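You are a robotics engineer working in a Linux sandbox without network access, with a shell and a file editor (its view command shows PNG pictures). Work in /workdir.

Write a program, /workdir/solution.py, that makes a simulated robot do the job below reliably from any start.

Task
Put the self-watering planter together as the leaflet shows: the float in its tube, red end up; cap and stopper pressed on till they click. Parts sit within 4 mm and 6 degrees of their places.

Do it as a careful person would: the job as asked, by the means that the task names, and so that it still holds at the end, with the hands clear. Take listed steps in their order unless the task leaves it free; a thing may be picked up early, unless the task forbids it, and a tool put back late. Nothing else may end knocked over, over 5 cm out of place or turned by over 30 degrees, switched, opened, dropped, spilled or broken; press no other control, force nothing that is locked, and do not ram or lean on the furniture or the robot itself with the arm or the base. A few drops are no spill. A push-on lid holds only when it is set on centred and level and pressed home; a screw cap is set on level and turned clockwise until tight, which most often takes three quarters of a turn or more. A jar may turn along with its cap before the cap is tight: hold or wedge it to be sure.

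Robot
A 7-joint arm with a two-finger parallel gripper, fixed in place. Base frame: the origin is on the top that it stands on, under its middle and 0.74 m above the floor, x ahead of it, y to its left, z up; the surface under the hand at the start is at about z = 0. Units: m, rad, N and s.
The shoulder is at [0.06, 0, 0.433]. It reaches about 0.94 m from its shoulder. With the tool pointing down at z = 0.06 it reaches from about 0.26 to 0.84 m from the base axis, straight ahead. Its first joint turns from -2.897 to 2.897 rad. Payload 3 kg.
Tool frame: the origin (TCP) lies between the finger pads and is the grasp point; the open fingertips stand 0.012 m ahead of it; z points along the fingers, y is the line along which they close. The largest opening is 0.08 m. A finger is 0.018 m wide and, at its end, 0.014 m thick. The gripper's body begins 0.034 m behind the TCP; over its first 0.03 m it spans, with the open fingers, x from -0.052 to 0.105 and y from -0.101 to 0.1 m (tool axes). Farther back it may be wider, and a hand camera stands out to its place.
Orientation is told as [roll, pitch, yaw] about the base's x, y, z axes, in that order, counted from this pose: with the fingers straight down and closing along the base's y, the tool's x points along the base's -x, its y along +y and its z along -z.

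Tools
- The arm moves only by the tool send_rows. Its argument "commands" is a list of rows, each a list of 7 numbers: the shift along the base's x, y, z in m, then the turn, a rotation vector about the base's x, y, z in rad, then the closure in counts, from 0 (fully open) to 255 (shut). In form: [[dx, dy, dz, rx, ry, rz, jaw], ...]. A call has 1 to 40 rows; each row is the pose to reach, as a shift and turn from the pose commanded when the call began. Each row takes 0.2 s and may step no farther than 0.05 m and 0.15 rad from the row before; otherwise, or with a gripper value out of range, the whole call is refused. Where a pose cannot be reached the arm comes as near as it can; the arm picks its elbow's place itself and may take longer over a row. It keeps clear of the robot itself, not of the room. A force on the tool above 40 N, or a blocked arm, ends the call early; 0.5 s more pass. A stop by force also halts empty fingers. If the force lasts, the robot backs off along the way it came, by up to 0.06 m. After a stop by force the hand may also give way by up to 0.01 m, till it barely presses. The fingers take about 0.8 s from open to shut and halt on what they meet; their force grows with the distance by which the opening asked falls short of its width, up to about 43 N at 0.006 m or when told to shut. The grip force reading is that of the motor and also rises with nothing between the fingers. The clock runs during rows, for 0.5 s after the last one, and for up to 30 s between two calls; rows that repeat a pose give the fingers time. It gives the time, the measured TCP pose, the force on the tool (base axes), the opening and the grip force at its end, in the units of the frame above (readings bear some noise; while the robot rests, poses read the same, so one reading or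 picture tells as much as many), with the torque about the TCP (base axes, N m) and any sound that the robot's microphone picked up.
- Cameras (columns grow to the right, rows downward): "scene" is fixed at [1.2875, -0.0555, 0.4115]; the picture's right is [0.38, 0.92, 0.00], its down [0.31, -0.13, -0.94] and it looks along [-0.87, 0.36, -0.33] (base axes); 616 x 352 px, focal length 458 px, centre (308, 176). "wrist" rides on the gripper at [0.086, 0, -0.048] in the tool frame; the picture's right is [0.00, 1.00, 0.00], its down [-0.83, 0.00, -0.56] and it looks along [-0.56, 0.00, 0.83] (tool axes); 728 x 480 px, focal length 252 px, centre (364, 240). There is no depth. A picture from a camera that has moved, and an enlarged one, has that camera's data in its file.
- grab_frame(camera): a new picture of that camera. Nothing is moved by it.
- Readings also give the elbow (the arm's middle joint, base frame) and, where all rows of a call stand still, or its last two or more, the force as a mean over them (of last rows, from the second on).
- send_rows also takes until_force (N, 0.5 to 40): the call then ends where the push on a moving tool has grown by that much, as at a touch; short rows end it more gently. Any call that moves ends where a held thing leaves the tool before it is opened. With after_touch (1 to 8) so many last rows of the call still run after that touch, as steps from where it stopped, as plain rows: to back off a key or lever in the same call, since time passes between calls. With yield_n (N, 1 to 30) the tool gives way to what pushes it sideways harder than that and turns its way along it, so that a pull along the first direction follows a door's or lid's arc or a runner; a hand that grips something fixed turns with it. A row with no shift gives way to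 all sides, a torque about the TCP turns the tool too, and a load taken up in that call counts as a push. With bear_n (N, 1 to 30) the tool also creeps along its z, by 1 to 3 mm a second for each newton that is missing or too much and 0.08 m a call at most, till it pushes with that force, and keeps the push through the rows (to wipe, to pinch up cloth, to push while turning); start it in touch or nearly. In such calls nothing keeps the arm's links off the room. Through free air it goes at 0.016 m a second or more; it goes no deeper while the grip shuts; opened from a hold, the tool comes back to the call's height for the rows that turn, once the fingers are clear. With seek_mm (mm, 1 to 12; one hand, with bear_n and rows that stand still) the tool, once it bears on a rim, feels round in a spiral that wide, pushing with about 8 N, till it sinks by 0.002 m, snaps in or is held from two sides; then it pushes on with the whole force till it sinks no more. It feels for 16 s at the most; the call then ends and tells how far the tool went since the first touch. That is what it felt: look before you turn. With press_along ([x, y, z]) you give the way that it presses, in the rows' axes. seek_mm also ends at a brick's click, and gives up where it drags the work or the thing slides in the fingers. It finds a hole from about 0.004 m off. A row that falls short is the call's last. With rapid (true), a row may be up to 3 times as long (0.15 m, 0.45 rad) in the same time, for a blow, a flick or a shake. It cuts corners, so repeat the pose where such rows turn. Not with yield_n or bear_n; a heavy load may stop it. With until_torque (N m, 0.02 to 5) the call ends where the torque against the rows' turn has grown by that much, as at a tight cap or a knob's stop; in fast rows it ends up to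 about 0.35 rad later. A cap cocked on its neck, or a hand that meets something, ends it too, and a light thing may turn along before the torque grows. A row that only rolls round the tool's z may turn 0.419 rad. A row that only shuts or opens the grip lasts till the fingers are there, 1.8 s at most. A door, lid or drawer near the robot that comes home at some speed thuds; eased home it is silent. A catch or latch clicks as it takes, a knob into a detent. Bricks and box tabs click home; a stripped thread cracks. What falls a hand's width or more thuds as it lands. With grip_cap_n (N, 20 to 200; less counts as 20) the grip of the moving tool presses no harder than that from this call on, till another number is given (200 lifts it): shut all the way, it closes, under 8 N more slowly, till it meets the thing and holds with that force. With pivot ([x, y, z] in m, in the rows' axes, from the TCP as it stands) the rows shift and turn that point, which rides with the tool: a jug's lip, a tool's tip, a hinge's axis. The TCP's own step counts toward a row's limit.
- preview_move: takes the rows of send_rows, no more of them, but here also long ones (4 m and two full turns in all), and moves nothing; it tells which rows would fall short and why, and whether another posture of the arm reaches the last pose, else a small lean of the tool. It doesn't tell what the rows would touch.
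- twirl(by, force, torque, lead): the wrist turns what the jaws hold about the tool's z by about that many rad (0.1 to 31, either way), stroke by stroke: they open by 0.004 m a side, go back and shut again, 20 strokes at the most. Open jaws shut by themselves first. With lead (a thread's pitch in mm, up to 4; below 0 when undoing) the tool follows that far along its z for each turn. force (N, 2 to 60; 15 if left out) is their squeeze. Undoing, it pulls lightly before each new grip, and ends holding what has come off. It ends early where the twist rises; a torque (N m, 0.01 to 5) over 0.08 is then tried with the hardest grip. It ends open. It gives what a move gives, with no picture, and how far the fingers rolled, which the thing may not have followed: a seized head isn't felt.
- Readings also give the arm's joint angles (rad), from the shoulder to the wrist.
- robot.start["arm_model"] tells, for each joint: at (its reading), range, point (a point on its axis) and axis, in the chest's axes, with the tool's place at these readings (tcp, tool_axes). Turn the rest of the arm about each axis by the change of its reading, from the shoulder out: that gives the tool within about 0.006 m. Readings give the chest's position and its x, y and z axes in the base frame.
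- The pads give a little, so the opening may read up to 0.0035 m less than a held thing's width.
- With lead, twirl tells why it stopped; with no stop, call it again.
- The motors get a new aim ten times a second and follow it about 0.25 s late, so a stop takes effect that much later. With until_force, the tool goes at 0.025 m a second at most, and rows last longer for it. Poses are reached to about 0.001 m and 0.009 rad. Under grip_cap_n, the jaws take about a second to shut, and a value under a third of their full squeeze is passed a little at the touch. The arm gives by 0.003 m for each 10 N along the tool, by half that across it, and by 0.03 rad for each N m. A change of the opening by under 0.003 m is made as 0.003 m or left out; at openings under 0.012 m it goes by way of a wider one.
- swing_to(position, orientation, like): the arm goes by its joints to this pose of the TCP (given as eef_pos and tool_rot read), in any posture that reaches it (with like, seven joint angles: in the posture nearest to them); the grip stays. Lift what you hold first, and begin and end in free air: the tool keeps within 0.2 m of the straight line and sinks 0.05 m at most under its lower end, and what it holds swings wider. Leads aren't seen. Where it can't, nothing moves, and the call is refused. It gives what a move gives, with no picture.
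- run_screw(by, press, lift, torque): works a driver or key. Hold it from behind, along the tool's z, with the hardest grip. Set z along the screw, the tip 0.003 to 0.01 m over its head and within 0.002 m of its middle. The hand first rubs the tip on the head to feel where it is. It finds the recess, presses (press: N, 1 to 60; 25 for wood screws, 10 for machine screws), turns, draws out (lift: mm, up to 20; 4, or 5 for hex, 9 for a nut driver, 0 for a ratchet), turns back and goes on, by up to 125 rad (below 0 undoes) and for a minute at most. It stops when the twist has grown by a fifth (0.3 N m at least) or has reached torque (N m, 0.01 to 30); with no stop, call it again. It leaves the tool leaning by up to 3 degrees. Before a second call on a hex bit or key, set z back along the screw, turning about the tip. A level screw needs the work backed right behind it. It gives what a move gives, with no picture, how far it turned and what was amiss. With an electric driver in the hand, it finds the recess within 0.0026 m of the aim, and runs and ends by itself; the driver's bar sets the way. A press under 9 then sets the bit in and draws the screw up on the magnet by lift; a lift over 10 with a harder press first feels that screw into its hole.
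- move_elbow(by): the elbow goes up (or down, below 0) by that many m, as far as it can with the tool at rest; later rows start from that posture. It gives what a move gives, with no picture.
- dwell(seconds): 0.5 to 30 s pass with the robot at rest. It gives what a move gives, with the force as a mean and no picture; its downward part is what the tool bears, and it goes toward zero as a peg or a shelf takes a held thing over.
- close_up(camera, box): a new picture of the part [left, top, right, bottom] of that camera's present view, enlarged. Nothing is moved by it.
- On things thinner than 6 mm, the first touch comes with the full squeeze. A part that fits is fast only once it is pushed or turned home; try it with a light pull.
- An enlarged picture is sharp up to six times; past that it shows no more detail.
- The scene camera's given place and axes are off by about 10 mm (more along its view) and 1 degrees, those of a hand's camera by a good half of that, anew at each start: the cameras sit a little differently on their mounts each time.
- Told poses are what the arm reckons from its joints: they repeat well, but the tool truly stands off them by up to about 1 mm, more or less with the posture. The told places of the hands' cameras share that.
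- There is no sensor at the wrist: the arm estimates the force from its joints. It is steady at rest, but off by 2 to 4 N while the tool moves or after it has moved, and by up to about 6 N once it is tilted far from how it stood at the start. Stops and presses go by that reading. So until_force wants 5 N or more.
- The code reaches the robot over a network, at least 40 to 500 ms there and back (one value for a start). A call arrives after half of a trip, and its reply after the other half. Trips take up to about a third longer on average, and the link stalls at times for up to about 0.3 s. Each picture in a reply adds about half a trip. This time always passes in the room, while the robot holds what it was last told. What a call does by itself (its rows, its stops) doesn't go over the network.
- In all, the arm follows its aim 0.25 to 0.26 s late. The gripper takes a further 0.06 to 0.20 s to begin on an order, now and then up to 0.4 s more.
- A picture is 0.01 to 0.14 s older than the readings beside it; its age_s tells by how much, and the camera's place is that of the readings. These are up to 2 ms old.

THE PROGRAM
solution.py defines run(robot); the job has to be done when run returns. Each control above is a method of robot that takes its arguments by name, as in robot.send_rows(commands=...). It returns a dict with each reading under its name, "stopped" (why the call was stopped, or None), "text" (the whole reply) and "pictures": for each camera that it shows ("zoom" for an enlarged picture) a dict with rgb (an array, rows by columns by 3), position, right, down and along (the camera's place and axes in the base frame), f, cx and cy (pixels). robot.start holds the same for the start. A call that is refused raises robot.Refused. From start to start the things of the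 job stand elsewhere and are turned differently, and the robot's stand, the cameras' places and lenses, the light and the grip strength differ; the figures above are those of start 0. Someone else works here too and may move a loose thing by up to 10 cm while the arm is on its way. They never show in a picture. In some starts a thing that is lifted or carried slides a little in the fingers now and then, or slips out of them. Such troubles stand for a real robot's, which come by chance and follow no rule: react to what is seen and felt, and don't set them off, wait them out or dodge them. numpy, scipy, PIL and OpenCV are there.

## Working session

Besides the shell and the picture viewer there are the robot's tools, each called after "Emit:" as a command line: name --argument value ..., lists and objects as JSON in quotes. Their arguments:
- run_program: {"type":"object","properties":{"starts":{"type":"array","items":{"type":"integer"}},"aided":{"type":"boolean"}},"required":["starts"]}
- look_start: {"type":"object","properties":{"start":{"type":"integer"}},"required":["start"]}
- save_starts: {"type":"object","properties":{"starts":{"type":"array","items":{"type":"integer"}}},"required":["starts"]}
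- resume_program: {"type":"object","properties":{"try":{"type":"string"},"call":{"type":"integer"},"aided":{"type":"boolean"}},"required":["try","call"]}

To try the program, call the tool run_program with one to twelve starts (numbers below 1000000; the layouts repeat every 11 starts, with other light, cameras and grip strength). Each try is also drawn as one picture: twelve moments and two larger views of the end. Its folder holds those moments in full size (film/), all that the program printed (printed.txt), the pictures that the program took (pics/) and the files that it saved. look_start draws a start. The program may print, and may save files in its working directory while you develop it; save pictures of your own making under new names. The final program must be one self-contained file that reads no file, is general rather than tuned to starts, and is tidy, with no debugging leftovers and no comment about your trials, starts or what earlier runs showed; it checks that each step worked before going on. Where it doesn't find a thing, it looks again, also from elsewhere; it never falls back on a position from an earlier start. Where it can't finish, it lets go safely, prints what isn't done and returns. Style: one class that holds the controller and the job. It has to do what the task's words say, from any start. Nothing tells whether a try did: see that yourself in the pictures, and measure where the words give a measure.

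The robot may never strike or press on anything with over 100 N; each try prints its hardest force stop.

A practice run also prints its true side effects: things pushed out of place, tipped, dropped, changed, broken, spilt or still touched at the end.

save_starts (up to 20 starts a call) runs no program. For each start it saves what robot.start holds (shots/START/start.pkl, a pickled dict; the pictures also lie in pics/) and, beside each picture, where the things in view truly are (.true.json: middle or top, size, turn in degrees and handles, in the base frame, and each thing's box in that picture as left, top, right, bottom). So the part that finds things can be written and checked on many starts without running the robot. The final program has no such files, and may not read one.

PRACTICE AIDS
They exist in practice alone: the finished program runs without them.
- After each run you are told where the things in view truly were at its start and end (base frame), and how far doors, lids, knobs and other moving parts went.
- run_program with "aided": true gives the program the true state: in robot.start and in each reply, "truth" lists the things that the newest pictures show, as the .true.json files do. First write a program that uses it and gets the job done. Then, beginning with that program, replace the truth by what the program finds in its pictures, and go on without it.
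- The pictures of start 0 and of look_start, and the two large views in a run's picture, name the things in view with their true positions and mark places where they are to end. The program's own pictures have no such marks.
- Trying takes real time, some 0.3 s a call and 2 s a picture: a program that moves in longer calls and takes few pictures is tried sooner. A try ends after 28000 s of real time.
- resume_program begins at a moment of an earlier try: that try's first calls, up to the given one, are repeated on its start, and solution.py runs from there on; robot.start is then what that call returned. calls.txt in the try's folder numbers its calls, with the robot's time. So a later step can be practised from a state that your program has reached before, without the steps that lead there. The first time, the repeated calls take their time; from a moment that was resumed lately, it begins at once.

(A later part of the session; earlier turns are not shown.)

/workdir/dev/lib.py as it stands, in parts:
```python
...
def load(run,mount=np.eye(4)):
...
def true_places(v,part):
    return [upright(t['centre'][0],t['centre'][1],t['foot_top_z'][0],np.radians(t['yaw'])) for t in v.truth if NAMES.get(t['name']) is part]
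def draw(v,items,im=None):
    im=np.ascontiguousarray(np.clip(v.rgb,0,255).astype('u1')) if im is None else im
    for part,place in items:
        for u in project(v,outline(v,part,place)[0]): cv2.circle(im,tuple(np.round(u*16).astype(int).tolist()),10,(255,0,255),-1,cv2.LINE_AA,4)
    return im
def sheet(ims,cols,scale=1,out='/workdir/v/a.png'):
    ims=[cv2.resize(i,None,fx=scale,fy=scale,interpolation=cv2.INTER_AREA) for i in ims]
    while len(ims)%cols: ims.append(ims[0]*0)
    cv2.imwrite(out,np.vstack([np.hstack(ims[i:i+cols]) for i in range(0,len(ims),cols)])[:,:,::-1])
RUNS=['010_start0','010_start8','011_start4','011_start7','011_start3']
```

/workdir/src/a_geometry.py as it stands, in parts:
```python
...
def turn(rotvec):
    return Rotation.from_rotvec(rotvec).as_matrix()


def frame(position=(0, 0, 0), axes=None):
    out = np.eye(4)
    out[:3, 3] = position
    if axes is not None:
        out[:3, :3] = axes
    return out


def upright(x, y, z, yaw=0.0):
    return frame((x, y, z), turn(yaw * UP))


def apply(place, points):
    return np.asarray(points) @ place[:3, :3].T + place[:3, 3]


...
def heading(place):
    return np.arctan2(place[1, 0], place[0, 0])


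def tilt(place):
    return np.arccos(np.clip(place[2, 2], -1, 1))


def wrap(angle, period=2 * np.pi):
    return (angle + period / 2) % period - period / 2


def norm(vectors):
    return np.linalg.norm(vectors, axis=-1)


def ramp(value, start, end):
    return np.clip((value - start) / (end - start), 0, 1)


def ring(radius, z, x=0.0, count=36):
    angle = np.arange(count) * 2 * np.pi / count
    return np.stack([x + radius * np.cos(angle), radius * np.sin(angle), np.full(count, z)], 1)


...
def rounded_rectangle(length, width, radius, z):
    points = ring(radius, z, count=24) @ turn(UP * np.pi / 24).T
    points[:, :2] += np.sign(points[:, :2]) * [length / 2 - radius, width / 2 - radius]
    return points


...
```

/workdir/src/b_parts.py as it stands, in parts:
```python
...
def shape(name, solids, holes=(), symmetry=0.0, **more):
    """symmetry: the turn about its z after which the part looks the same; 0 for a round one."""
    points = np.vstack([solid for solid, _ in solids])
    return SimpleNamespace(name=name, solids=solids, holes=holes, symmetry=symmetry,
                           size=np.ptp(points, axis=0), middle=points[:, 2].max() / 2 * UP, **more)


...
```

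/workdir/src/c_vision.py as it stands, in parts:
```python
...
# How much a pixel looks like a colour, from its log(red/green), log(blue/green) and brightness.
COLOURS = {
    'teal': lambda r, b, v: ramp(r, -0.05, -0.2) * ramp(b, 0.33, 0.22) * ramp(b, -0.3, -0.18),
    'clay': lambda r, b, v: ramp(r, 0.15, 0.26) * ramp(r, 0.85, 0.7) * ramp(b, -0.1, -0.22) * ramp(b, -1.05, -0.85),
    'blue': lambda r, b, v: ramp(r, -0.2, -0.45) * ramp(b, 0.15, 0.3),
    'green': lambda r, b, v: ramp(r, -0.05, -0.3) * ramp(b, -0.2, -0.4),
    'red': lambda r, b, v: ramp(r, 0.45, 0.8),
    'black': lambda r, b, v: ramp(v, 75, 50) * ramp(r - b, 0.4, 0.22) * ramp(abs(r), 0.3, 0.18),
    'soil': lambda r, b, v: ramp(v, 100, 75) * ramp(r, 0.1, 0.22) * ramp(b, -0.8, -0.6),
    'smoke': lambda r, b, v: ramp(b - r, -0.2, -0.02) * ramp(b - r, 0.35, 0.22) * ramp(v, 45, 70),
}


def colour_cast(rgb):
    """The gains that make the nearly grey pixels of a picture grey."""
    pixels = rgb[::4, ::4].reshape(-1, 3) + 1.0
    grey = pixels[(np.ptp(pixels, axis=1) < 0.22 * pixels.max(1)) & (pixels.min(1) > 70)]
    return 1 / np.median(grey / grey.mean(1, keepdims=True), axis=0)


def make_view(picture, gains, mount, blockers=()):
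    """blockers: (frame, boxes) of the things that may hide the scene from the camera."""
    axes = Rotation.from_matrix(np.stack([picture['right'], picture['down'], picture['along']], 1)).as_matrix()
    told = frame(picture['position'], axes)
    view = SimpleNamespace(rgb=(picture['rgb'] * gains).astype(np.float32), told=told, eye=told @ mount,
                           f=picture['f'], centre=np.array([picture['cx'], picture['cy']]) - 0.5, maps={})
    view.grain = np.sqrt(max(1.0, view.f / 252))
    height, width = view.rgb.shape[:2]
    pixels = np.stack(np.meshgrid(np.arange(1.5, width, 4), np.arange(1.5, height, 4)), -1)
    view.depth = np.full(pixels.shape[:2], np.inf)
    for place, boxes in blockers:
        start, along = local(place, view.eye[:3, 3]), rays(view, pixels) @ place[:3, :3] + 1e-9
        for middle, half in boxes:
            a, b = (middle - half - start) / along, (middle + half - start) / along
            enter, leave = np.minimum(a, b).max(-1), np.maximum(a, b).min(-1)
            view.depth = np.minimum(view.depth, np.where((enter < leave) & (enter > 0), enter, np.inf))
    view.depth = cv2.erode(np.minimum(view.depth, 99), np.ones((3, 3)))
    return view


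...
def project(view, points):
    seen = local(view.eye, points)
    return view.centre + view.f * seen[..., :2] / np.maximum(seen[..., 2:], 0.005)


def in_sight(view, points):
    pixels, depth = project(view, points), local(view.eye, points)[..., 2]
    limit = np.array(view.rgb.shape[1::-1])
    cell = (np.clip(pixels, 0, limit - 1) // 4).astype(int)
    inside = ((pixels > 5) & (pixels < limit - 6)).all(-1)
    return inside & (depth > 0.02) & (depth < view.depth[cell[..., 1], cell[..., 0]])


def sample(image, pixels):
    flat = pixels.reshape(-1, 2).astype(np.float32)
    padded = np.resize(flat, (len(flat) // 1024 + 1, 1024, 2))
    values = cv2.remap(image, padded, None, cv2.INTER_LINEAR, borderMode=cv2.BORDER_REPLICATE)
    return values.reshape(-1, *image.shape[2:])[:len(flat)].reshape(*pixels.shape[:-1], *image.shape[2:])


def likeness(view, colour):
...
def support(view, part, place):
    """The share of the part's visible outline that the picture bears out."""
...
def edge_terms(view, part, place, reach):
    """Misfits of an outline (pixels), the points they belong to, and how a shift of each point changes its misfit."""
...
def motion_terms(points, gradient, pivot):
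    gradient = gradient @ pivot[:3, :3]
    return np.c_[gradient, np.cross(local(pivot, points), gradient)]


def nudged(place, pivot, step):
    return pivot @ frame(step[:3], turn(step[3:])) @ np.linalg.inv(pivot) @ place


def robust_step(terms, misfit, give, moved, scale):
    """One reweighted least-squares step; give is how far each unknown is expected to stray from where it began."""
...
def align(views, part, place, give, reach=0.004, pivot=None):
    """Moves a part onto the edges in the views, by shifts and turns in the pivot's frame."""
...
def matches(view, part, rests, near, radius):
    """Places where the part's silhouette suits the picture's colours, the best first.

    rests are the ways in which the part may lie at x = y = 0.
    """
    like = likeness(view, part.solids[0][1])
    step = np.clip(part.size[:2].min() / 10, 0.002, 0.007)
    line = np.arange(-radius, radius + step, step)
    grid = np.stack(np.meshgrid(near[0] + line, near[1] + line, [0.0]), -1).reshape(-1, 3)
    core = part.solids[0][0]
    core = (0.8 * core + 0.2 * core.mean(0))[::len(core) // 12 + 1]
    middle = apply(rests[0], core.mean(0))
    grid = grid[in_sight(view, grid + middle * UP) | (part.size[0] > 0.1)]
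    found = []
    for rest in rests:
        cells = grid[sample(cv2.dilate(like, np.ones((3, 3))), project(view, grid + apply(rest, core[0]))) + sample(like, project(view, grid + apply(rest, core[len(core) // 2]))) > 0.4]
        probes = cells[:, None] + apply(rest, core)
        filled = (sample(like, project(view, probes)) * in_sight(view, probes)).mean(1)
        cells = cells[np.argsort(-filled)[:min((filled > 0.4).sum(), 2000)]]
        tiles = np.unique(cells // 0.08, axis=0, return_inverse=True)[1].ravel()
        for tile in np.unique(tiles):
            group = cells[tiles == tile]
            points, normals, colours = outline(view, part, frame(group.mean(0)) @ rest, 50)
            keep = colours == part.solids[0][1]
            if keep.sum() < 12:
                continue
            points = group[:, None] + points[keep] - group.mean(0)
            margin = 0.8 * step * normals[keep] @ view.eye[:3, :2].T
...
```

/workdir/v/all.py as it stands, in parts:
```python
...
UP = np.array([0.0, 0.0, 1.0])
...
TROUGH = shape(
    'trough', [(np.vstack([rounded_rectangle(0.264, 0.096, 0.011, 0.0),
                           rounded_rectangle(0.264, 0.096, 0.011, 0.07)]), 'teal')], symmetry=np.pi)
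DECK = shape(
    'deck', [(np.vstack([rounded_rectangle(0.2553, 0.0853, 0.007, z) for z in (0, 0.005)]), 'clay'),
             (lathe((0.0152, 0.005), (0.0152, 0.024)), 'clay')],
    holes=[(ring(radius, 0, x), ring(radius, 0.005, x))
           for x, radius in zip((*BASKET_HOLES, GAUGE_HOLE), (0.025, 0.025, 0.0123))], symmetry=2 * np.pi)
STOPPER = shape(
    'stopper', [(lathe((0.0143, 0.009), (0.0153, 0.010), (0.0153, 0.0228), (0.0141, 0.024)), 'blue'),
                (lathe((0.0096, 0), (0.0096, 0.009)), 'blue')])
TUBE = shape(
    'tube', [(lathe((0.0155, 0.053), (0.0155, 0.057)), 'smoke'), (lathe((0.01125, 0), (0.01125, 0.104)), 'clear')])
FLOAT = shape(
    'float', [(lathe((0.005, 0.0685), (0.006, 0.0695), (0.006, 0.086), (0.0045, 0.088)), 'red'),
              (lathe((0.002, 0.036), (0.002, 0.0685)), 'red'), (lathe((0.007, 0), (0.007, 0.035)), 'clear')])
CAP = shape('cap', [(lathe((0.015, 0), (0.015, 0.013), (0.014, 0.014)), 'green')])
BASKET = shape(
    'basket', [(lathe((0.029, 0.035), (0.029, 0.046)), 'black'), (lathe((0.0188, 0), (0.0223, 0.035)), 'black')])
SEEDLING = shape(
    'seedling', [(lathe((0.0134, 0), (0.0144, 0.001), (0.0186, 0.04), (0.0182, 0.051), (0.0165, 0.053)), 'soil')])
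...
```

View /workdir/v/a.png

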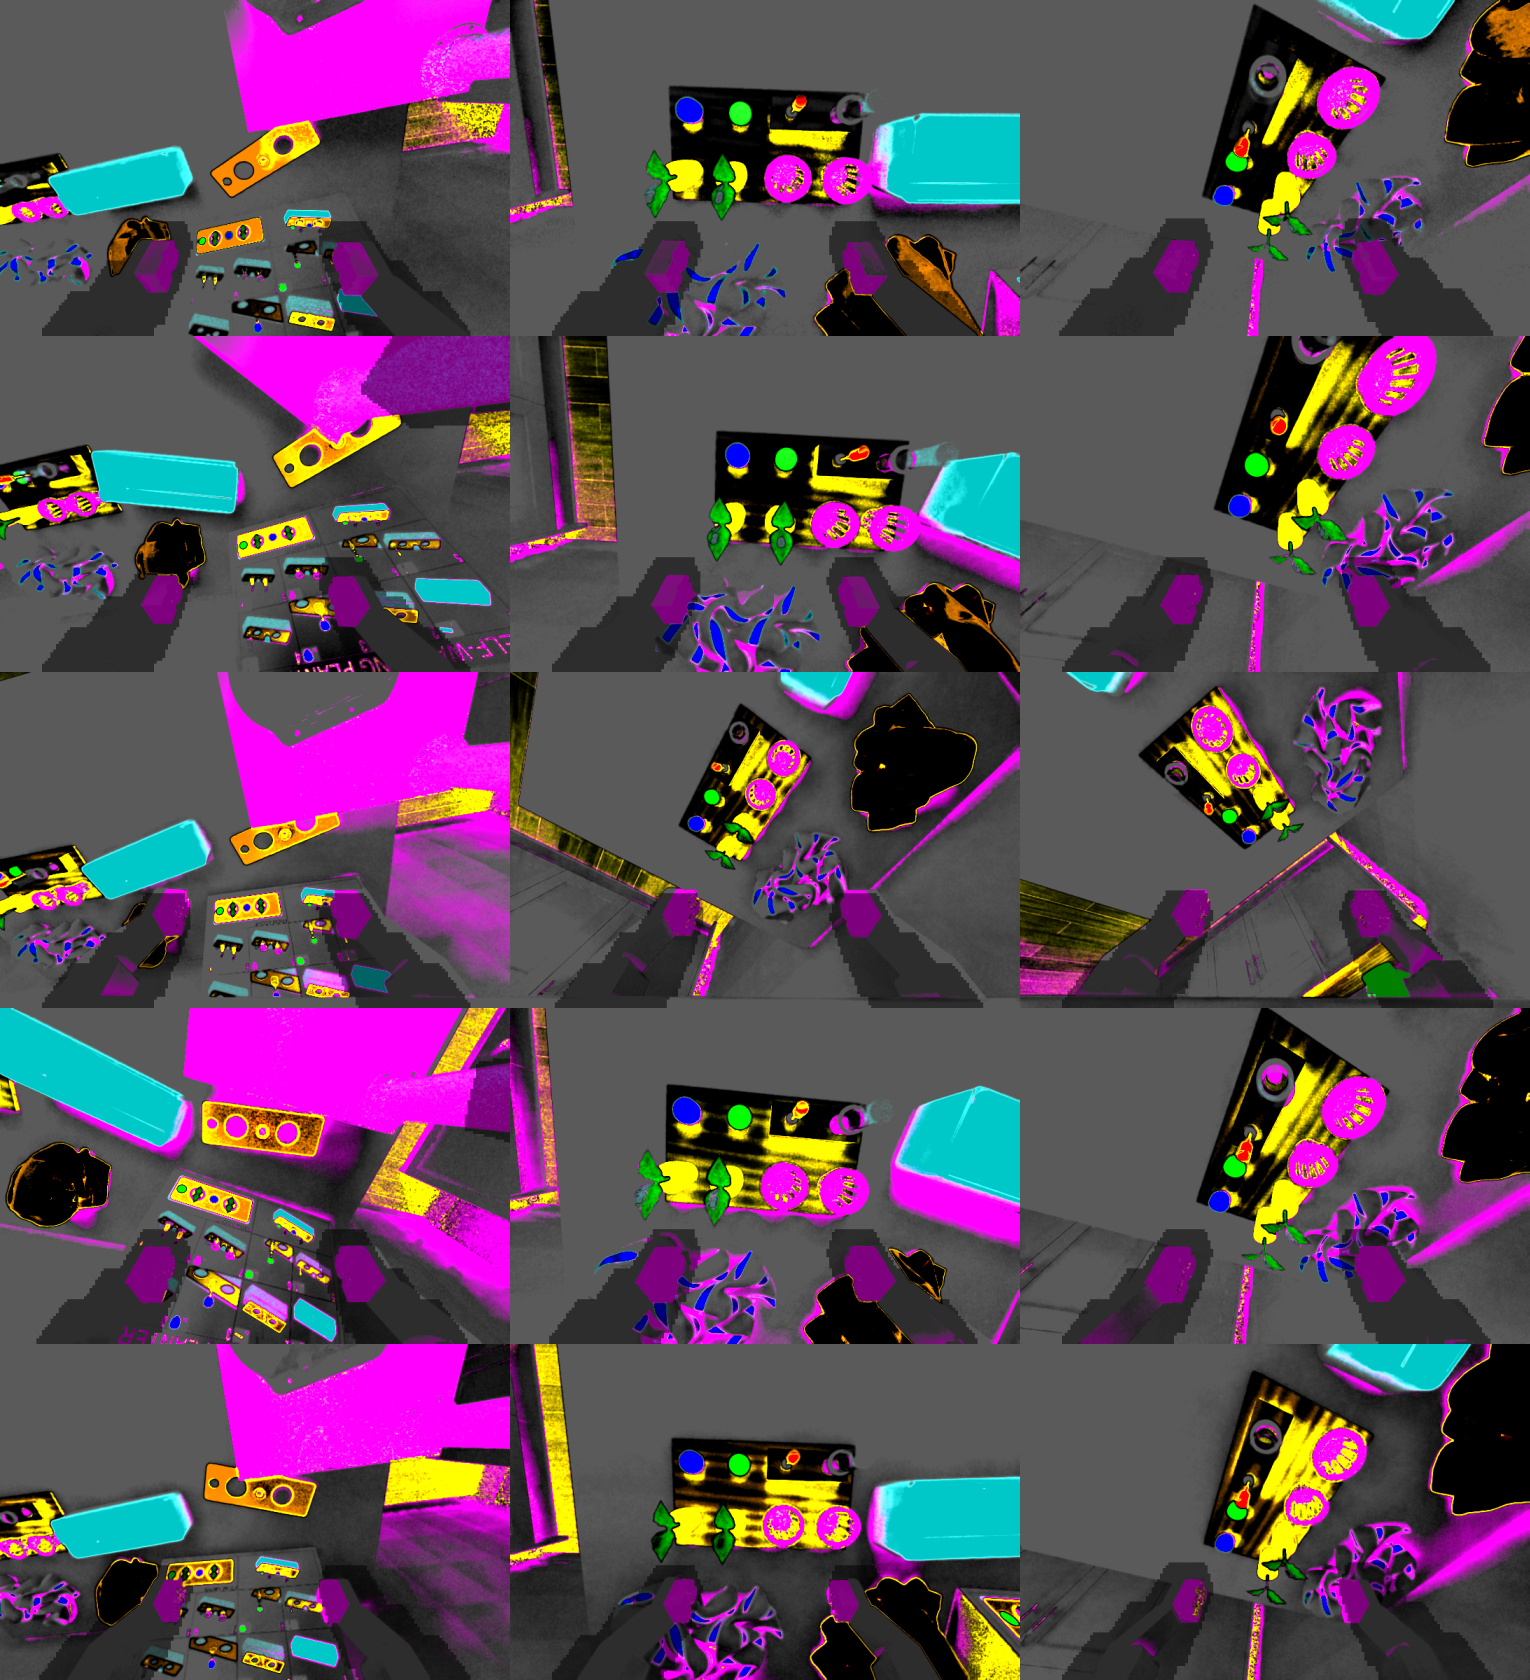

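```bash
cd /workdir && cat > dev/t2.py <<'EOF'
from lib import *
from collections import defaultdict
pts={'deck':(DECK,np.array([[x,y,.005] for x in np.linspace(-.1,.1,9) for y in(-.033,.033)]+[[.023,0,.005],[-.023,0,.005]])),
'plug':(SEEDLING,np.vstack([ring(.006,z,count=6) for z in(.01,.02,.03)])),'basket':(BASKET,ring(.025,.043,count=12)),'float':(FLOAT,ring(.001,.079,count=4)),
'collar':(TUBE,ring(.0133,.055,count=16)),'cap':(CAP,ring(.005,.007,count=6)),'stop':(STOPPER,ring(.005,.016,count=6)),
'wood':(CAP,np.array([[x,.04,0] for x in np.linspace(-.14,.08,12)]+[[x,-.026,0] for x in np.linspace(0,.08,6)])),'rack':(TUBE,np.array([[x,y,.026] for x in(.025,.035) for y in (-.012,0,.012)]))}
for name,(part,P) in pts.items():
    print(name)
    for run in RUNS+['009_start1','005_start10']:
        V=globals().setdefault('C',{}); V=V.get(run) or V.setdefault(run,load(run)); S=[]
        for tag,v in V.items():
            if run.startswith('009') and not(tag.startswith('cal') or 'stopper_pre' in tag or 'tube_pre' in tag): continue
            likeness(v,'red'); tones=np.dstack(v.maps['tones'])
            for pl in true_places(v,part):
                W=apply(pl,P); ok=in_sight(v,W)&(norm(W-v.eye[:3,3])<(.5 if name=='deck' else .36))
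                if ok.any(): S.append(sample(tones,project(v,W[ok])))
        if S:
            S=np.vstack(S); q=np.percentile(S,[12,50,88],axis=0)
            print('  ',run[4:].ljust(8),'r',q[:,0].round(2),'b',q[:,1].round(2),'v',q[:,2].round(),'r+b',np.percentile(S[:,0]+S[:,1],[12,50,88]).round(2))
EOF
python3 dev/t2.py
```

```text
deck
   start0   r [0.29 0.31 0.41] b [-0.66 -0.43 -0.37] v [ 70. 114. 130.] r+b [-0.25 -0.11 -0.08]
   start8   r [0.36 0.39 0.44] b [-0.81 -0.65 -0.58] v [45. 64. 88.] r+b [-0.37 -0.27 -0.21]
   start4   r [0.27 0.36 0.42] b [-0.78 -0.62 -0.39] v [ 40.  75. 102.] r+b [-0.36 -0.24 -0.09]
   start7   r [0.42 0.46 0.48] b [-0.98 -0.89 -0.77] v [23. 32. 48.] r+b [-0.51 -0.44 -0.35]
   start3   r [0.04 0.38 0.44] b [-0.94 -0.66 -0.05] v [ 45.  77. 117.] r+b [-0.49 -0.27 -0.  ]
   start1   r [0.29 0.38 0.43] b [-0.85 -0.63 -0.39] v [ 47.  76. 121.] r+b [-0.43 -0.26 -0.1 ]
   start10  r [0.31 0.41 0.46] b [-0.88 -0.72 -0.42] v [ 42.  71. 121.] r+b [-0.43 -0.3  -0.11]
plug
   start0   r [0.18 0.32 0.37] b [-0.45 -0.31 -0.26] v [23. 40. 61.] r+b [-0.23  0.02  0.08]
   start8   r [-0.21  0.33  0.36] b [-1.36 -0.36 -0.31] v [24. 37. 51.] r+b [-1.59 -0.01  0.03]
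   start7   r [0.3  0.37 0.42] b [-0.52 -0.4  -0.34] v [12. 21. 33.] r+b [-0.14 -0.02  0.04]
   start3   r [0.36 0.4  0.51] b [-0.61 -0.5  -0.44] v [10. 28. 41.] r+b [-0.2  -0.09 -0.  ]
   start1   r [0.32 0.34 0.4 ] b [-0.49 -0.39 -0.31] v [20. 31. 38.] r+b [-0.12 -0.03  0.02]
   start10  r [0.28 0.34 0.39] b [-0.49 -0.36 -0.29] v [19. 38. 63.] r+b [-0.09 -0.    0.04]
basket
   start0   r [-0.02  0.01  0.08] b [-0.12  0.02  0.05] v [19. 33. 42.] r+b [-0.04  0.02  0.06]
   start8   r [-0.01  0.02  0.15] b [-0.22 -0.03  0.01] v [11. 24. 35.] r+b [-0.09 -0.02  0.02]
   start4   r [0.03 0.15 0.2 ] b [-0.33 -0.23 -0.02] v [ 8. 30. 89.] r+b [-0.15 -0.07  0.02]
   start7   r [-0.01  0.02  0.13] b [-0.22 -0.03  0.02] v [ 7. 18. 29.] r+b [-0.1  -0.01  0.03]
   start3   r [0.04 0.14 0.2 ] b [-0.35 -0.21 -0.06] v [ 3. 31. 95.] r+b [-0.16 -0.06  0.02]
   start1   r [-0.02  0.03  0.11] b [-0.18 -0.04  0.01] v [ 12.  32. 129.] r+b [-0.08 -0.01  0.05]
   start10  r [-0.02  0.01  0.07] b [-0.1  -0.01  0.03] v [21. 33. 71.] r+b [-0.05 -0.    0.03]
float
   start0   r [1.29 1.58 1.84] b [-1.38 -0.87 -0.36] v [45. 64. 89.] r+b [0.25 0.78 0.93]
   start8   r [0.53 1.03 1.55] b [-0.94 -0.35 -0.2 ] v [ 57.  84. 103.] r+b [0.23 0.64 0.9 ]
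   start4   r [0.09 0.12 1.08] b [-0.54 -0.18 -0.14] v [ 73. 144. 153.] r+b [-0.06 -0.05  0.43]
   start7   r [1.3  1.91 2.03] b [-1.1  -0.97 -0.62] v [31. 43. 50.] r+b [0.48 0.91 1.33]
   start3   r [0.1  0.17 1.19] b [-1.01 -0.27 -0.13] v [ 48. 119. 138.] r+b [-0.11 -0.05  0.11]
   start1   r [0.08 0.52 1.19] b [-0.98 -0.24 -0.04] v [ 69. 108. 130.] r+b [0.02 0.18 0.36]
   start10  r [1.07 1.31 1.78] b [-1.26 -0.48 -0.22] v [ 37.  81. 108.] r+b [0.45 0.83 0.93]
collar
   start0   r [-0.04 -0.01  0.07] b [-0.12 -0.    0.03] v [ 92. 129. 151.] r+b [-0.09 -0.03  0.01]
   start8   r [-0.04  0.01  0.1 ] b [-0.18 -0.07  0.02] v [ 80. 112. 146.] r+b [-0.1  -0.05 -0.  ]
   start4   r [-0.01  0.09  0.15] b [-0.26 -0.16 -0.02] v [ 69. 103. 144.] r+b [-0.12 -0.07 -0.01]
   start7   r [-0.04  0.    0.06] b [-0.17 -0.03  0.02] v [ 49.  84. 102.] r+b [-0.09 -0.04  0.  ]
   start3   r [-0.    0.1   0.16] b [-0.28 -0.19 -0.02] v [ 67. 109. 133.] r+b [-0.14 -0.09 -0.01]
   start1   r [-0.04  0.01  0.06] b [-0.11 -0.03  0.05] v [101. 136. 166.] r+b [-0.06 -0.03  0.01]
   start10  r [-0.07 -0.02  0.09] b [-0.14  0.01  0.03] v [ 75. 118. 153.] r+b [-0.07 -0.03  0.  ]
cap
   start0   r [-0.7  -0.56 -0.54] b [-0.93 -0.77 -0.67] v [73. 84. 87.] r+b [-1.62 -1.24 -1.2 ]
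   start8   r [-0.75 -0.64 -0.55] b [-1.03 -0.87 -0.69] v [58. 66. 76.] r+b [-1.78 -1.5  -1.24]
   start7   r [-0.73 -0.65 -0.59] b [-1.07 -0.91 -0.76] v [47. 50. 53.] r+b [-1.8  -1.57 -1.34]
   start3   r [-0.59 -0.06  1.67] b [-1.23 -0.96 -0.72] v [56. 62. 76.] r+b [-1.55 -0.87  0.51]
   start1   r [-0.75 -0.68 -0.5 ] b [-1.12 -1.02 -0.76] v [37. 63. 79.] r+b [-1.81 -1.67 -1.28]
   start10  r [-0.73 -0.59 -0.48] b [-1.01 -0.85 -0.62] v [54. 73. 98.] r+b [-1.71 -1.43 -1.1 ]
stop
   start0   r [-1.18 -0.98 -0.85] b [0.44 0.45 0.47] v [ 68.  99. 103.] r+b [-0.73 -0.52 -0.41]
   start8   r [-1.24 -0.96 -0.88] b [0.45 0.46 0.48] v [79. 87. 91.] r+b [-0.75 -0.5  -0.43]
   start7   r [-1.29 -1.14 -1.07] b [0.49 0.5  0.51] v [38. 63. 67.] r+b [-0.77 -0.64 -0.57]
   start3   r [-1.03 -0.95 -0.7 ] b [0.45 0.48 0.49] v [35. 73. 82.] r+b [-0.54 -0.47 -0.25]
   start1   r [-1.13 -0.99 -0.71] b [0.43 0.47 0.5 ] v [ 61.  88. 106.] r+b [-0.64 -0.51 -0.29]
   start10  r [-1.22 -1.14 -0.87] b [0.42 0.46 0.47] v [50. 77. 99.] r+b [-0.76 -0.68 -0.45]
wood
   start0   r [0.08 0.13 0.21] b [-0.35 -0.19 -0.11] v [ 67. 133. 163.] r+b [-0.15 -0.06 -0.03]
   start8   r [0.09 0.15 0.2 ] b [-0.4  -0.26 -0.14] v [ 52. 104. 146.] r+b [-0.2  -0.11 -0.05]
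   start4   r [0.19 0.21 0.22] b [-0.39 -0.36 -0.32] v [26. 33. 39.] r+b [-0.17 -0.15 -0.14]
   start7   r [0.1  0.15 0.21] b [-0.42 -0.27 -0.17] v [ 45.  86. 120.] r+b [-0.2  -0.12 -0.06]
   start3   r [0.12 0.17 0.23] b [-0.46 -0.32 -0.19] v [ 52. 108. 134.] r+b [-0.24 -0.14 -0.07]
   start1   r [0.   0.07 0.16] b [-0.3  -0.1  -0.04] v [ 87. 143. 170.] r+b [-0.17 -0.04 -0.01]
   start10  r [0.05 0.11 0.2 ] b [-0.38 -0.18 -0.09] v [ 70. 139. 168.] r+b [-0.2  -0.07 -0.03]
rack
   start0   r [0.01 0.06 0.09] b [-0.13 -0.09 -0.07] v [131. 167. 183.] r+b [-0.07 -0.03 -0.02]
   start8   r [0.06 0.1  0.86] b [-0.26 -0.16 -0.12] v [ 86. 137. 168.] r+b [-0.09 -0.05  0.12]
   start4   r [0.09 0.12 0.15] b [-0.26 -0.17 -0.14] v [120. 133. 154.] r+b [-0.11 -0.06 -0.04]
   start7   r [0.08 0.1  0.14] b [-0.24 -0.15 -0.13] v [106. 118. 126.] r+b [-0.1  -0.06 -0.05]
   start3   r [0.03 0.11 0.16] b [-0.27 -0.19 -0.04] v [ 94. 124. 143.] r+b [-0.11 -0.09 -0.05]
   start1   r [0.03 0.05 0.08] b [-0.11 -0.07 -0.03] v [142. 157. 172.] r+b [-0.03 -0.01  0.  ]
   start10  r [-0.    0.08  0.12] b [-0.18 -0.12 -0.07] v [118. 163. 179.] r+b [-0.07 -0.03 -0.01]
```

```bash
cd /workdir && python3 - <<'EOF'
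import re
s=open('src/c_vision.py').read()
a=s.index("COLOURS = {"); b=s.index("def colour_cast")
s=s[:a]+'''COLOURS = {
    'teal': lambda r, b, v: ramp(r, -0.04, -0.2) * ramp(b, 0.33, 0.22) * ramp(b, -0.3, -0.18),
    'clay': lambda r, b, v: ramp(r + 0.35 * b, 0.05, 0.12) * ramp(r - b, 0.25, 0.5) * ramp(r, 0.85, 0.7),
    'blue': lambda r, b, v: ramp(r, -0.2, -0.45) * ramp(b, 0.15, 0.3),
    'green': lambda r, b, v: ramp(r, -0.05, -0.3) * ramp(b, -0.2, -0.4),
    'red': lambda r, b, v: ramp(r, 0.5, 0.9),
    'black': lambda r, b, v: ramp(v, 85, 45) * ramp(abs(r - b), 0.45, 0.2) * ramp(abs(r), 0.3, 0.15),
    'soil': lambda r, b, v: ramp(r + 0.35 * b, 0.09, 0.17) * ramp(r + b, -0.32, -0.16) * ramp(v, 115, 75),
    'smoke': lambda r, b, v: ramp(b - r, -0.2, 0.0) * ramp(b - r, 0.35, 0.22) * ramp(v, 45, 70),
}


'''+s[b:]
s=s.replace("""    view = SimpleNamespace(rgb=(picture['rgb'] * gains).astype(np.float32), told=told, eye=told @ mount,
""","""    exposure = np.clip(165 / np.percentile(picture['rgb'][::4, ::4].mean(-1), 85), 1, 2)
    view = SimpleNamespace(rgb=(picture['rgb'] * gains * exposure).astype(np.float32), told=told, eye=told @ mount,
""")
a=s.index("    core = part.solids[0][0]\n"); b=s.index("        tiles = np.unique")
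s=s[:a]+'''    core = part.solids[0][0]
    core = (0.8 * core + 0.2 * core.mean(0))[::len(core) // 12 + 1]
    grid = grid[(abs(project(view, grid + rests[0][2, 3] * UP) - view.centre) < 1.3 * view.centre).all(1)]
    found = []
    for rest in rests:
        filled = sample(like, project(view, grid[:, None] + apply(rest, core))).mean(1)
        cells = grid[np.argsort(-filled)[:min((filled > 0.4).sum(), 5000)]]
'''+s[b:]
s+='''

def standing(part, z):
    """The ways in which a part may stand on a level."""
    return [upright(0, 0, z, yaw) for yaw in np.arange(0, part.symmetry or 0.1, np.pi / 24)]


def detect(view, part, rests, near, radius):
    """(support, place) of whatever looks like the part, the best first."""
    found = []
    for _, place in matches(view, part, rests, near, radius):
        spin = 0.1 if part.symmetry or tilt(place) > 0.5 else 0
        flips = (0, np.pi) if part is DECK else (0,)
        fits = [align([view], part, place @ upright(0, 0, 0, flip), (0.01, 0.01, 0.001, 0, 0, spin),
                      max(0.004, 0.04 * part.size[0])) for flip in flips]
        found.append(max(((support(view, part, fit), fit) for fit in fits), key=lambda entry: entry[0]))
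    return sorted(found, key=lambda entry: -entry[0])


def calibrate(sightings, mount):
    """Fits the camera's mount together with the places of things; sightings are (thing, its views)."""
    give = np.concatenate([[0.005] * 3, [0.01] * 3] + [
        [0.01, 0.01, 0.0001, 0, 0, 0.05 if thing.part.symmetry else 0] for thing, _ in sightings])
    moved = np.zeros(len(give))
    for reach in (0.012, 0.008, 0.005, 0.003, 0.002, 0.001, 0.001):
        terms, misfits = [], []
        for index, (thing, views) in enumerate(sightings, 1):
            for view in views:
                view.eye = view.told @ mount
                misfit, points, gradient = edge_terms(view, thing.part, thing.place, reach)
                rows = np.zeros((len(misfit), len(give)))
                rows[:, :6] = -motion_terms(points, gradient, view.eye)
                rows[:, 6 * index:6 * index + 6] = motion_terms(points, gradient, thing.place)
                terms.append(rows)
                misfits.append(misfit)
        misfit = np.concatenate(misfits)
        step = robust_step(np.vstack(terms), misfit, give, moved, max(0.5, 1.5 * np.median(abs(misfit))))
        moved += step
        mount = mount @ frame(step[:3], turn(step[3:6]))
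        for (thing, _), own in zip(sightings, step[6:].reshape(-1, 6)):
            thing.place = nudged(thing.place, thing.place, own)
    return mount
'''
open('src/c_vision.py','w').write(s)
EOF
cat > dev/t3.py <<'EOF'
from lib import *
for run in RUNS:
    V=load(run); print(run)
    for part in (TROUGH,DECK,STOPPER,CAP,FLOAT,BASKET,SEEDLING,TUBE):
        line=[];t0=time.time()
        for tag in ('ov0a','ov1a','ov2a','board0','board1'):
            v=V[tag]; tp=true_places(v,part)
            if not tp or (part.size[0]<.1 and tag in('ov0a','ov1a')) or (part.size[0]>.1 and tag[0]=='b'): continue
            z=0 if part.size[0]>.1 else .009
            near,rad=(v.eye[:3,3],.5) if part is not TUBE else (true_places(v,FLOAT)[0][:3,3],.08)
            r=detect(v,part,standing(part,z),near,rad)
            line.append(tag+' '+' '.join('%.2f%s'%(s,('*%d'%(1e3*d)) if (d:=min(norm(p[:2,3]-q[:2,3]) for q in tp))<.02 else '') +('!' if part is DECK and d<.02 and abs(wrap(heading(p)-heading(tp[0])))>.1 else '') for s,p in r[:4]))
        print('  ',part.name[:6].ljust(6),' | '.join(line),' %.1fs'%(time.time()-t0))
EOF
python3 dev/t3.py
```

```text
010_start0
   trough ov0a 0.50*3 0.48 0.42 0.37 | ov1a 0.71*13 0.54 0.51 0.39 | ov2a 0.68*5 0.41 0.24 0.24  1.2s
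   deck   ov0a 0.72*7 0.32 0.30 0.22 | ov1a 0.76*4 0.66 0.53 0.44 | ov2a   5.3s
   stoppe ov2a 0.96*4 0.33 | board0 0.87*2 0.27 0.21 | board1 1.00*5 0.23  0.3s
   cap    ov2a 1.00*2 | board0 0.77*0 0.37 0.37 0.36 | board1 0.71*3  0.2s
   float  ov2a 0.63*2 | board0 0.84*2 | board1 1.00*2 0.13*14  0.4s
   basket ov2a 1.00*2 1.00*2 | board0 0.99*2 0.52*5 | board1 0.59*4 0.58*4  0.1s
   seedli ov2a 0.74*5 0.66*4 | board0 0.52*3 0.48*2 | board1 0.60*9 0.51*4 0.19  0.1s
   tube   ov2a 1.00*0 | board0 0.64*5 | board1 0.39*0  0.1s
010_start8
   trough ov0a 0.83*8 0.51 0.46 0.31 | ov1a 0.62*6 0.41 0.38 0.29 | ov2a 0.86*7 0.63 0.30 0.19  1.2s
   deck   ov0a 0.89*10 0.57 0.40 0.20 | ov1a 0.94*8 0.64 0.40 0.33 | ov2a   5.7s
   stoppe ov2a 1.00*6 | board0 0.89*3 0.22 0.19 | board1 0.97*5  0.2s
   cap    ov2a 1.00*6 | board0 0.93*3 0.45 0.44 0.36 | board1 0.93*3 0.33  0.2s
   float  ov2a 0.75*7 | board0 0.90*5 0.44*10 | board1 0.96*2  0.4s
   basket ov2a 1.00*7 1.00*7 | board0 0.99*5 0.72*7 | board1 0.91*4 0.61*4  0.1s
   seedli ov2a 0.80*9 0.69*8 | board0 0.53*3 | board1 0.84*6 0.71*5  0.1s
   tube   ov2a 0.94*5 | board0  | board1   0.0s
011_start4
   trough ov0a 0.89*12 0.54 0.48 0.34 | ov1a 0.84*17 0.54 0.40 0.40 | ov2a   1.1s
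   deck   ov0a 0.98*9 0.56 0.43 0.35 | ov1a 0.98*11 0.50 0.49 0.45 | ov2a   5.2s
   stoppe ov2a 0.94*11 0.35 | board0 0.97*11 0.33 | board1 1.00*9  0.2s
   cap    ov2a 0.98*10 | board0 0.98*10 | board1 1.00*8  0.2s
   float  ov2a 0.74*8 | board0 0.81*9 | board1 0.80*8  0.4s
   basket ov2a 1.00*8 1.00*8 0.16 | board0 1.00*8 1.00*9 0.22 0.10 | board1 1.00*7 1.00*7  0.2s
   seedli ov2a 0.71*9 0.56*9 | board0 0.73*10 0.56*9 | board1 0.76*7 0.56*7 0.30*12 0.26  0.2s
   tube   ov2a 0.96*9 | board0 0.95*9 | board1 0.94*7  0.1s
011_start7
   trough ov0a 0.79*4 0.55 0.53 0.42 | ov1a 0.79 0.78 0.66 0.58 | ov2a 0.54 0.48 0.33 0.29  1.3s
   deck   ov0a 0.90*3 0.75 0.49 0.39 | ov1a 0.54*4 0.42 0.36 0.31 | ov2a   6.3s
   stoppe ov2a 0.99*7 0.70 | board0 0.66*7 0.29 0.28 | board1 0.83*7 0.28 0.27 0.23  0.2s
   cap    ov2a 1.00*4 | board0 0.81*4 0.49 0.36 0.32 | board1 0.69*4  0.2s
   float  ov2a 0.82*2 | board0 0.92*4 | board1 0.85*2  0.4s
   basket ov2a 1.00*2 0.93*3 0.14 | board0 0.63*7 0.48*2 0.25 0.12 | board1 0.60*2 0.56*6  0.2s
   seedli ov2a 0.85*5 0.83*8 | board0 0.62*6 0.43*3 | board1 0.66*3 0.54*10 0.21 0.17  0.1s
   tube   ov2a 0.97*0 | board0 0.43*7 | board1 0.38*4  0.0s
011_start3
   trough ov0a 0.91*12 0.55 0.51 0.39 | ov1a 0.66*10 0.48 0.32 0.29 | ov2a 0.92*14 0.45 0.38 0.34  1.2s
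   deck   ov0a 0.76*18 0.47 0.38 0.32 | ov1a 0.93*14 0.44 0.36 0.35 | ov2a 0.34  8.2s
   stoppe ov2a 0.91*11 | board0 0.60*10 | board1 1.00*13  0.2s
   cap    ov2a 1.00*13 | board0 1.00*10 0.35 0.27 | board1 0.69*11  0.2s
   float  ov2a 0.41*10 | board0 0.37*9 | board1 0.60*10 0.26  0.4s
   basket ov2a 0.62*14 0.59*15 0.56 0.31 | board0 0.42*10 0.39*12 0.18 | board1 0.51*13 0.50 0.29*14  0.2s
   seedli ov2a 0.60*15 0.29 | board0 0.61*8 0.43*8 | board1 0.76*15 0.64*15  0.1s
   tube   ov2a 1.00*13 | board0 0.42*12 | board1 0.97*12  0.1s
```

```bash
cd /workdir && cat > dev/t4.py <<'EOF'
from lib import *
M={}
for run in RUNS:
    V=load(run); views=[v for t,v in V.items() if t!='start' and not t.startswith('tube')]
    ref=V['ov2a'].truth+V['ov1a'].truth
    S=[]
    for part in (TROUGH,DECK,STOPPER,CAP,BASKET,FLOAT):
        v=V['ov1a'] if part.size[0]>.1 else V['ov2a']
        for pl in true_places(v,part): S.append((SimpleNamespace(part=part,place=pl.copy(),true=pl),[w for w in views if norm(w.eye[:3,3]-pl[:3,3])<.55]))
    t0=time.time(); m=calibrate(S,np.eye(4)); M[run]=m
    print(run,'%.1fs'%(time.time()-t0),m[:3,3]*1e3,np.degrees(Rotation.from_matrix(m[:3,:3]).as_rotvec()))
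    for v in V.values(): v.eye=v.told@m
    for th,vs in S:
        print('   ',th.part.name[:5].ljust(5),((th.place-th.true)[:2,3]*1e3).round(1),' '.join('%2d'%(99*support(v,th.part,th.place)) for v in vs),'| one-view xyz sd',(np.std([align([v],th.part,th.place,(.01,.01,.0001,0,0,.05 if th.part.symmetry else 0),.003)[:3,3] for v in vs if support(v,th.part,th.place)>.3],0)*1e3).round(1))
pickle.dump(M,open('v/mounts.pkl','wb'))
EOF
python3 dev/t4.py 2>&1 | grep -v Warn
```

```text
010_start0 0.8s [-0.659 -1.991  7.814] [ 0.303  0.091 -0.675]
    troug [-1.7 -1.7] 87 82 53 84 85 38  0 49 65 46 56 | one-view xyz sd [0.9 0.5 0. ]
    deck  [-0.1 -0.4] 95 92 96 94 99 95 92 94 | one-view xyz sd [0.2 0.4 0. ]
    stopp [-0.3 -0.7] 94 93 85 99  0 90  0  0 | one-view xyz sd [0.1 0.2 0. ]
    cap   [-0.1 -0.7] 99 99 89 65  0 70  0  0 | one-view xyz sd [0.2 0.1 0. ]
    baske [ 0.4 -0.8] 78 84 99 99 73 99 85 78 95 79 | one-view xyz sd [0.6 0.2 0. ]
    baske [ 0.2 -0.9] 83 64 99 99 96 92 77  0 79  0 | one-view xyz sd [0.5 0.5 0. ]
    float [ 0.1 -0.7]  0  0 88 75 68 97  0 62  0 51 | one-view xyz sd [0.3 0.3 0. ]
010_start8 0.8s [ 0.575 -3.369  2.82 ] [ 0.321 -0.696 -0.295]
    troug [-1.  -1.9] 77 88 79 77 47 48 43  0 49 57 57 61 | one-view xyz sd [0.6 0.6 0. ]
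    deck  [-0.4 -0.6] 95 97 96 98  0 90  0 | one-view xyz sd [0.2 0.4 0. ]
    stopp [ 1.3 -0.9] 99 97 82 93 97 99  0 91 | one-view xyz sd [0.1 0.2 0. ]
    cap   [ 1.3 -0.8] 99 99 94 82 99 94  0 99 | one-view xyz sd [0.2 0.1 0. ]
    baske [ 1.2 -0.5] 82 62 99 99 68 85 77 95 99 97 | one-view xyz sd [0.4 0.4 0. ]
    baske [ 1.  -0.5] 60 69 99 99 97 99 61 72 84 77 | one-view xyz sd [0.2 0.3 0. ]
    float [ 0.3 -0.8] 66 49 82 85 90 88 46 54  0 78 | one-view xyz sd [0.3 0.9 0. ]
011_start4 0.6s [-4.456  3.547  0.249] [-0.746  0.166 -0.473]
    troug [ 2.4 -2.5] 82 79 82 82  0  0  0  0 65 54 82 89 | one-view xyz sd [0.6 0.2 0. ]
    deck  [ 0.4 -1. ] 99 97 96 97 96 | one-view xyz sd [0.1 0.1 0. ]
    stopp [-0.1 -2. ] 93 95 94 99 | one-view xyz sd [0.1 0.2 0. ]
    cap   [ 0.  -1.9] 96 99 96 99 | one-view xyz sd [0.1 0.1 0. ]
    baske [ 0.1 -1.9] 68 79 99 99 99 99 87 68 83 89 | one-view xyz sd [0.3 0.2 0. ]
    baske [-0. -2.] 99 99 99 99 72 74  0 | one-view xyz sd [0.1 0.1 0. ]
    float [-0.5 -2.1]  0 91 77 81 79 53 78  0 | one-view xyz sd [0.2 0.3 0. ]
011_start7 0.7s [-1.823  0.101 12.222] [ 0.317  0.718 -0.232]
    troug [-2.4 -0.5] 73 88 82 73 77 75 63  0 62 57 73 50 | one-view xyz sd [0.6 0.2 0. ]
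    deck  [-0.2 -0.1] 94 93 95 94 95 92 64 70 | one-view xyz sd [0.3 0.4 0. ]
    stopp [-0.4  0.6] 97 94 97 99 99  0  0 | one-view xyz sd [0.1 0.1 0. ]
    cap   [-0.3  0.5] 99 99 89 77 16 48  0  0 | one-view xyz sd [0.2 0.1 0. ]
    baske [-0.2  0.5] 95 99 99 99 87 99  0 83 88 87 | one-view xyz sd [0.3 0.2 0. ]
    baske [-0.3  0.5]  0 93 95 90 87  0 79  0  0 | one-view xyz sd [0.2 0.1 0. ]
    float [-0.2  0.3]  0 74 75 92 96 47 66  0  0 | one-view xyz sd [0.3 0.2 0. ]
011_start3 0.7s [ 0.004 -5.269 -9.386] [ 0.838  0.575 -0.473]
    troug [ 1.8 -1.3] 64 61 60 73 81 50  0 58 77 43 75 | one-view xyz sd [1.4 0.5 0. ]
    deck  [ 0.9 -0.2] 97 96 95 94 97 97 96 99 | one-view xyz sd [0.2 0.2 0. ]
    stopp [ 0.6 -0.7] 97 99 97 93 88  0  0 | one-view xyz sd [0.5 0.2 0. ]
    cap   [ 0.7 -0.5] 99 99 99 69 29 62  0 48 | one-view xyz sd [0.4 0.2 0. ]
    baske [ 0.9 -0.5] 70 45 99 99 83 96 32 68 72 74 | one-view xyz sd [0.7 0.5 0. ]
    baske [ 0.8 -0.7] 56  0 92 99 96 66  0 71 51 15 | one-view xyz sd [0.4 0.6 0. ]
    float [ 0.9 -0.5]  0 66 58 66 66 66 32 36  0 58 | one-view xyz sd [0.8 0.5 0. ]
```

```bash
cd /workdir && cat > dev/t5.py <<'EOF'
from lib import *
from scipy.optimize import least_squares
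M=pickle.load(open('v/mounts.pkl','rb'))
data=[]
for run in RUNS:
    V=load(run,M[run]); 
    v=V['ov1a']; d=true_places(v,DECK)[0]; 
    data.append((true_places(v,TROUGH)[0],[V[t] for t in V if t.startswith('tr') or t in('ov0a','ov1a','ov2a','board0')]))
def model(p):
    l0,w0,l1,w1,r,h,c,c0=p
    return shape('t',[(np.vstack([rounded_rectangle(l0-2*c0,w0-2*c0,r-c0,0),rounded_rectangle(l0,w0,r,c0),rounded_rectangle(l1,w1,r,h-c),rounded_rectangle(l1-2*c,w1-2*c,r-c,h)]),'teal')])
p=np.array([.264,.096,.268,.098,.011,.07,.002,.003]); places=[d[0] for d in data]
for it in range(7):
    part=model(p); rows=[];mis=[]
    for k,(tp,vs) in enumerate(data):
        places[k]=align(vs,part,places[k],(.01,.01,0,0,0,.05),.004)
        for v in vs:
            m,pts,g=edge_terms(v,part,places[k],.003)
            if not len(m): continue
            n=g/norm(g)[:,None]
            # derivative of the support function along the tangent plane's normal
            def sup(q): return (apply(places[k],model(q).solids[0][0])@g.T).max(0)
            s0=sup(p); rows.append(np.stack([(sup(p+1e-4*e)-s0)/1e-4 for e in np.eye(8)],1)); mis.append(m)
    mis=np.concatenate(mis); p=p+robust_step(np.vstack(rows),mis,np.array([.003]*5+[.001,.001,.001]),np.zeros(8),.4)
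    print((p*1e3).round(1),np.median(abs(mis)).round(2))
for pl,(tp,vs) in zip(places,data): print(((pl-tp)[:2,3]*1e3).round(1),np.degrees(heading(pl)-heading(tp)).round(2),' '.join('%2d'%(99*support(v,part,pl)) for v in vs))
ims=[]
for k,j in((0,3),(0,6),(3,5),(4,6)):
    v=data[k][1][j]; im=draw(v,[(part,places[k])]); u=project(v,apply(places[k],part.middle)).astype(int); x=np.clip(u[0]-200,0,328); y=np.clip(u[1]-130,0,220); ims.append(cv2.resize(im[y:y+260,x:x+400],None,fx=2,fy=2,interpolation=cv2.INTER_CUBIC))
sheet(ims,2)
EOF
python3 dev/t5.py 2>&1 | grep -v Warn
```

```text
[263.   96.3 268.2  97.8  10.3  70.2   1.7   2.4] 0.38
[262.6  96.6 268.7  97.6  10.1  70.4   1.6   1.6] 0.37
[263.1  96.6 269.7  97.6  10.6  70.1   1.5   1.3] 0.35
[263.3  96.7 269.8  97.6  10.7  70.    1.4   1.4] 0.3
[263.5  96.8 269.8  97.6  10.7  69.9   1.4   1.6] 0.3
[263.6  96.8 269.8  97.6  10.7  69.9   1.4   1.7] 0.29
[263.6  96.9 269.9  97.6  10.7  69.9   1.4   1.7] 0.29
[ 0.5 -1.6] -0.35 99 74 75 50 65 85 64 82
[ 0.8 -1. ] -0.26 91 84 75 71 68 79 83 78
[-0.4  0.3] -0.54 49 59  0  0 94 94 65 57
[-1.  -0.4] 0.44 84 71 79 80 65 75 89 65
[ 0.6 -1.5] -0.31 91 67 95 88 79 94 70 92
```

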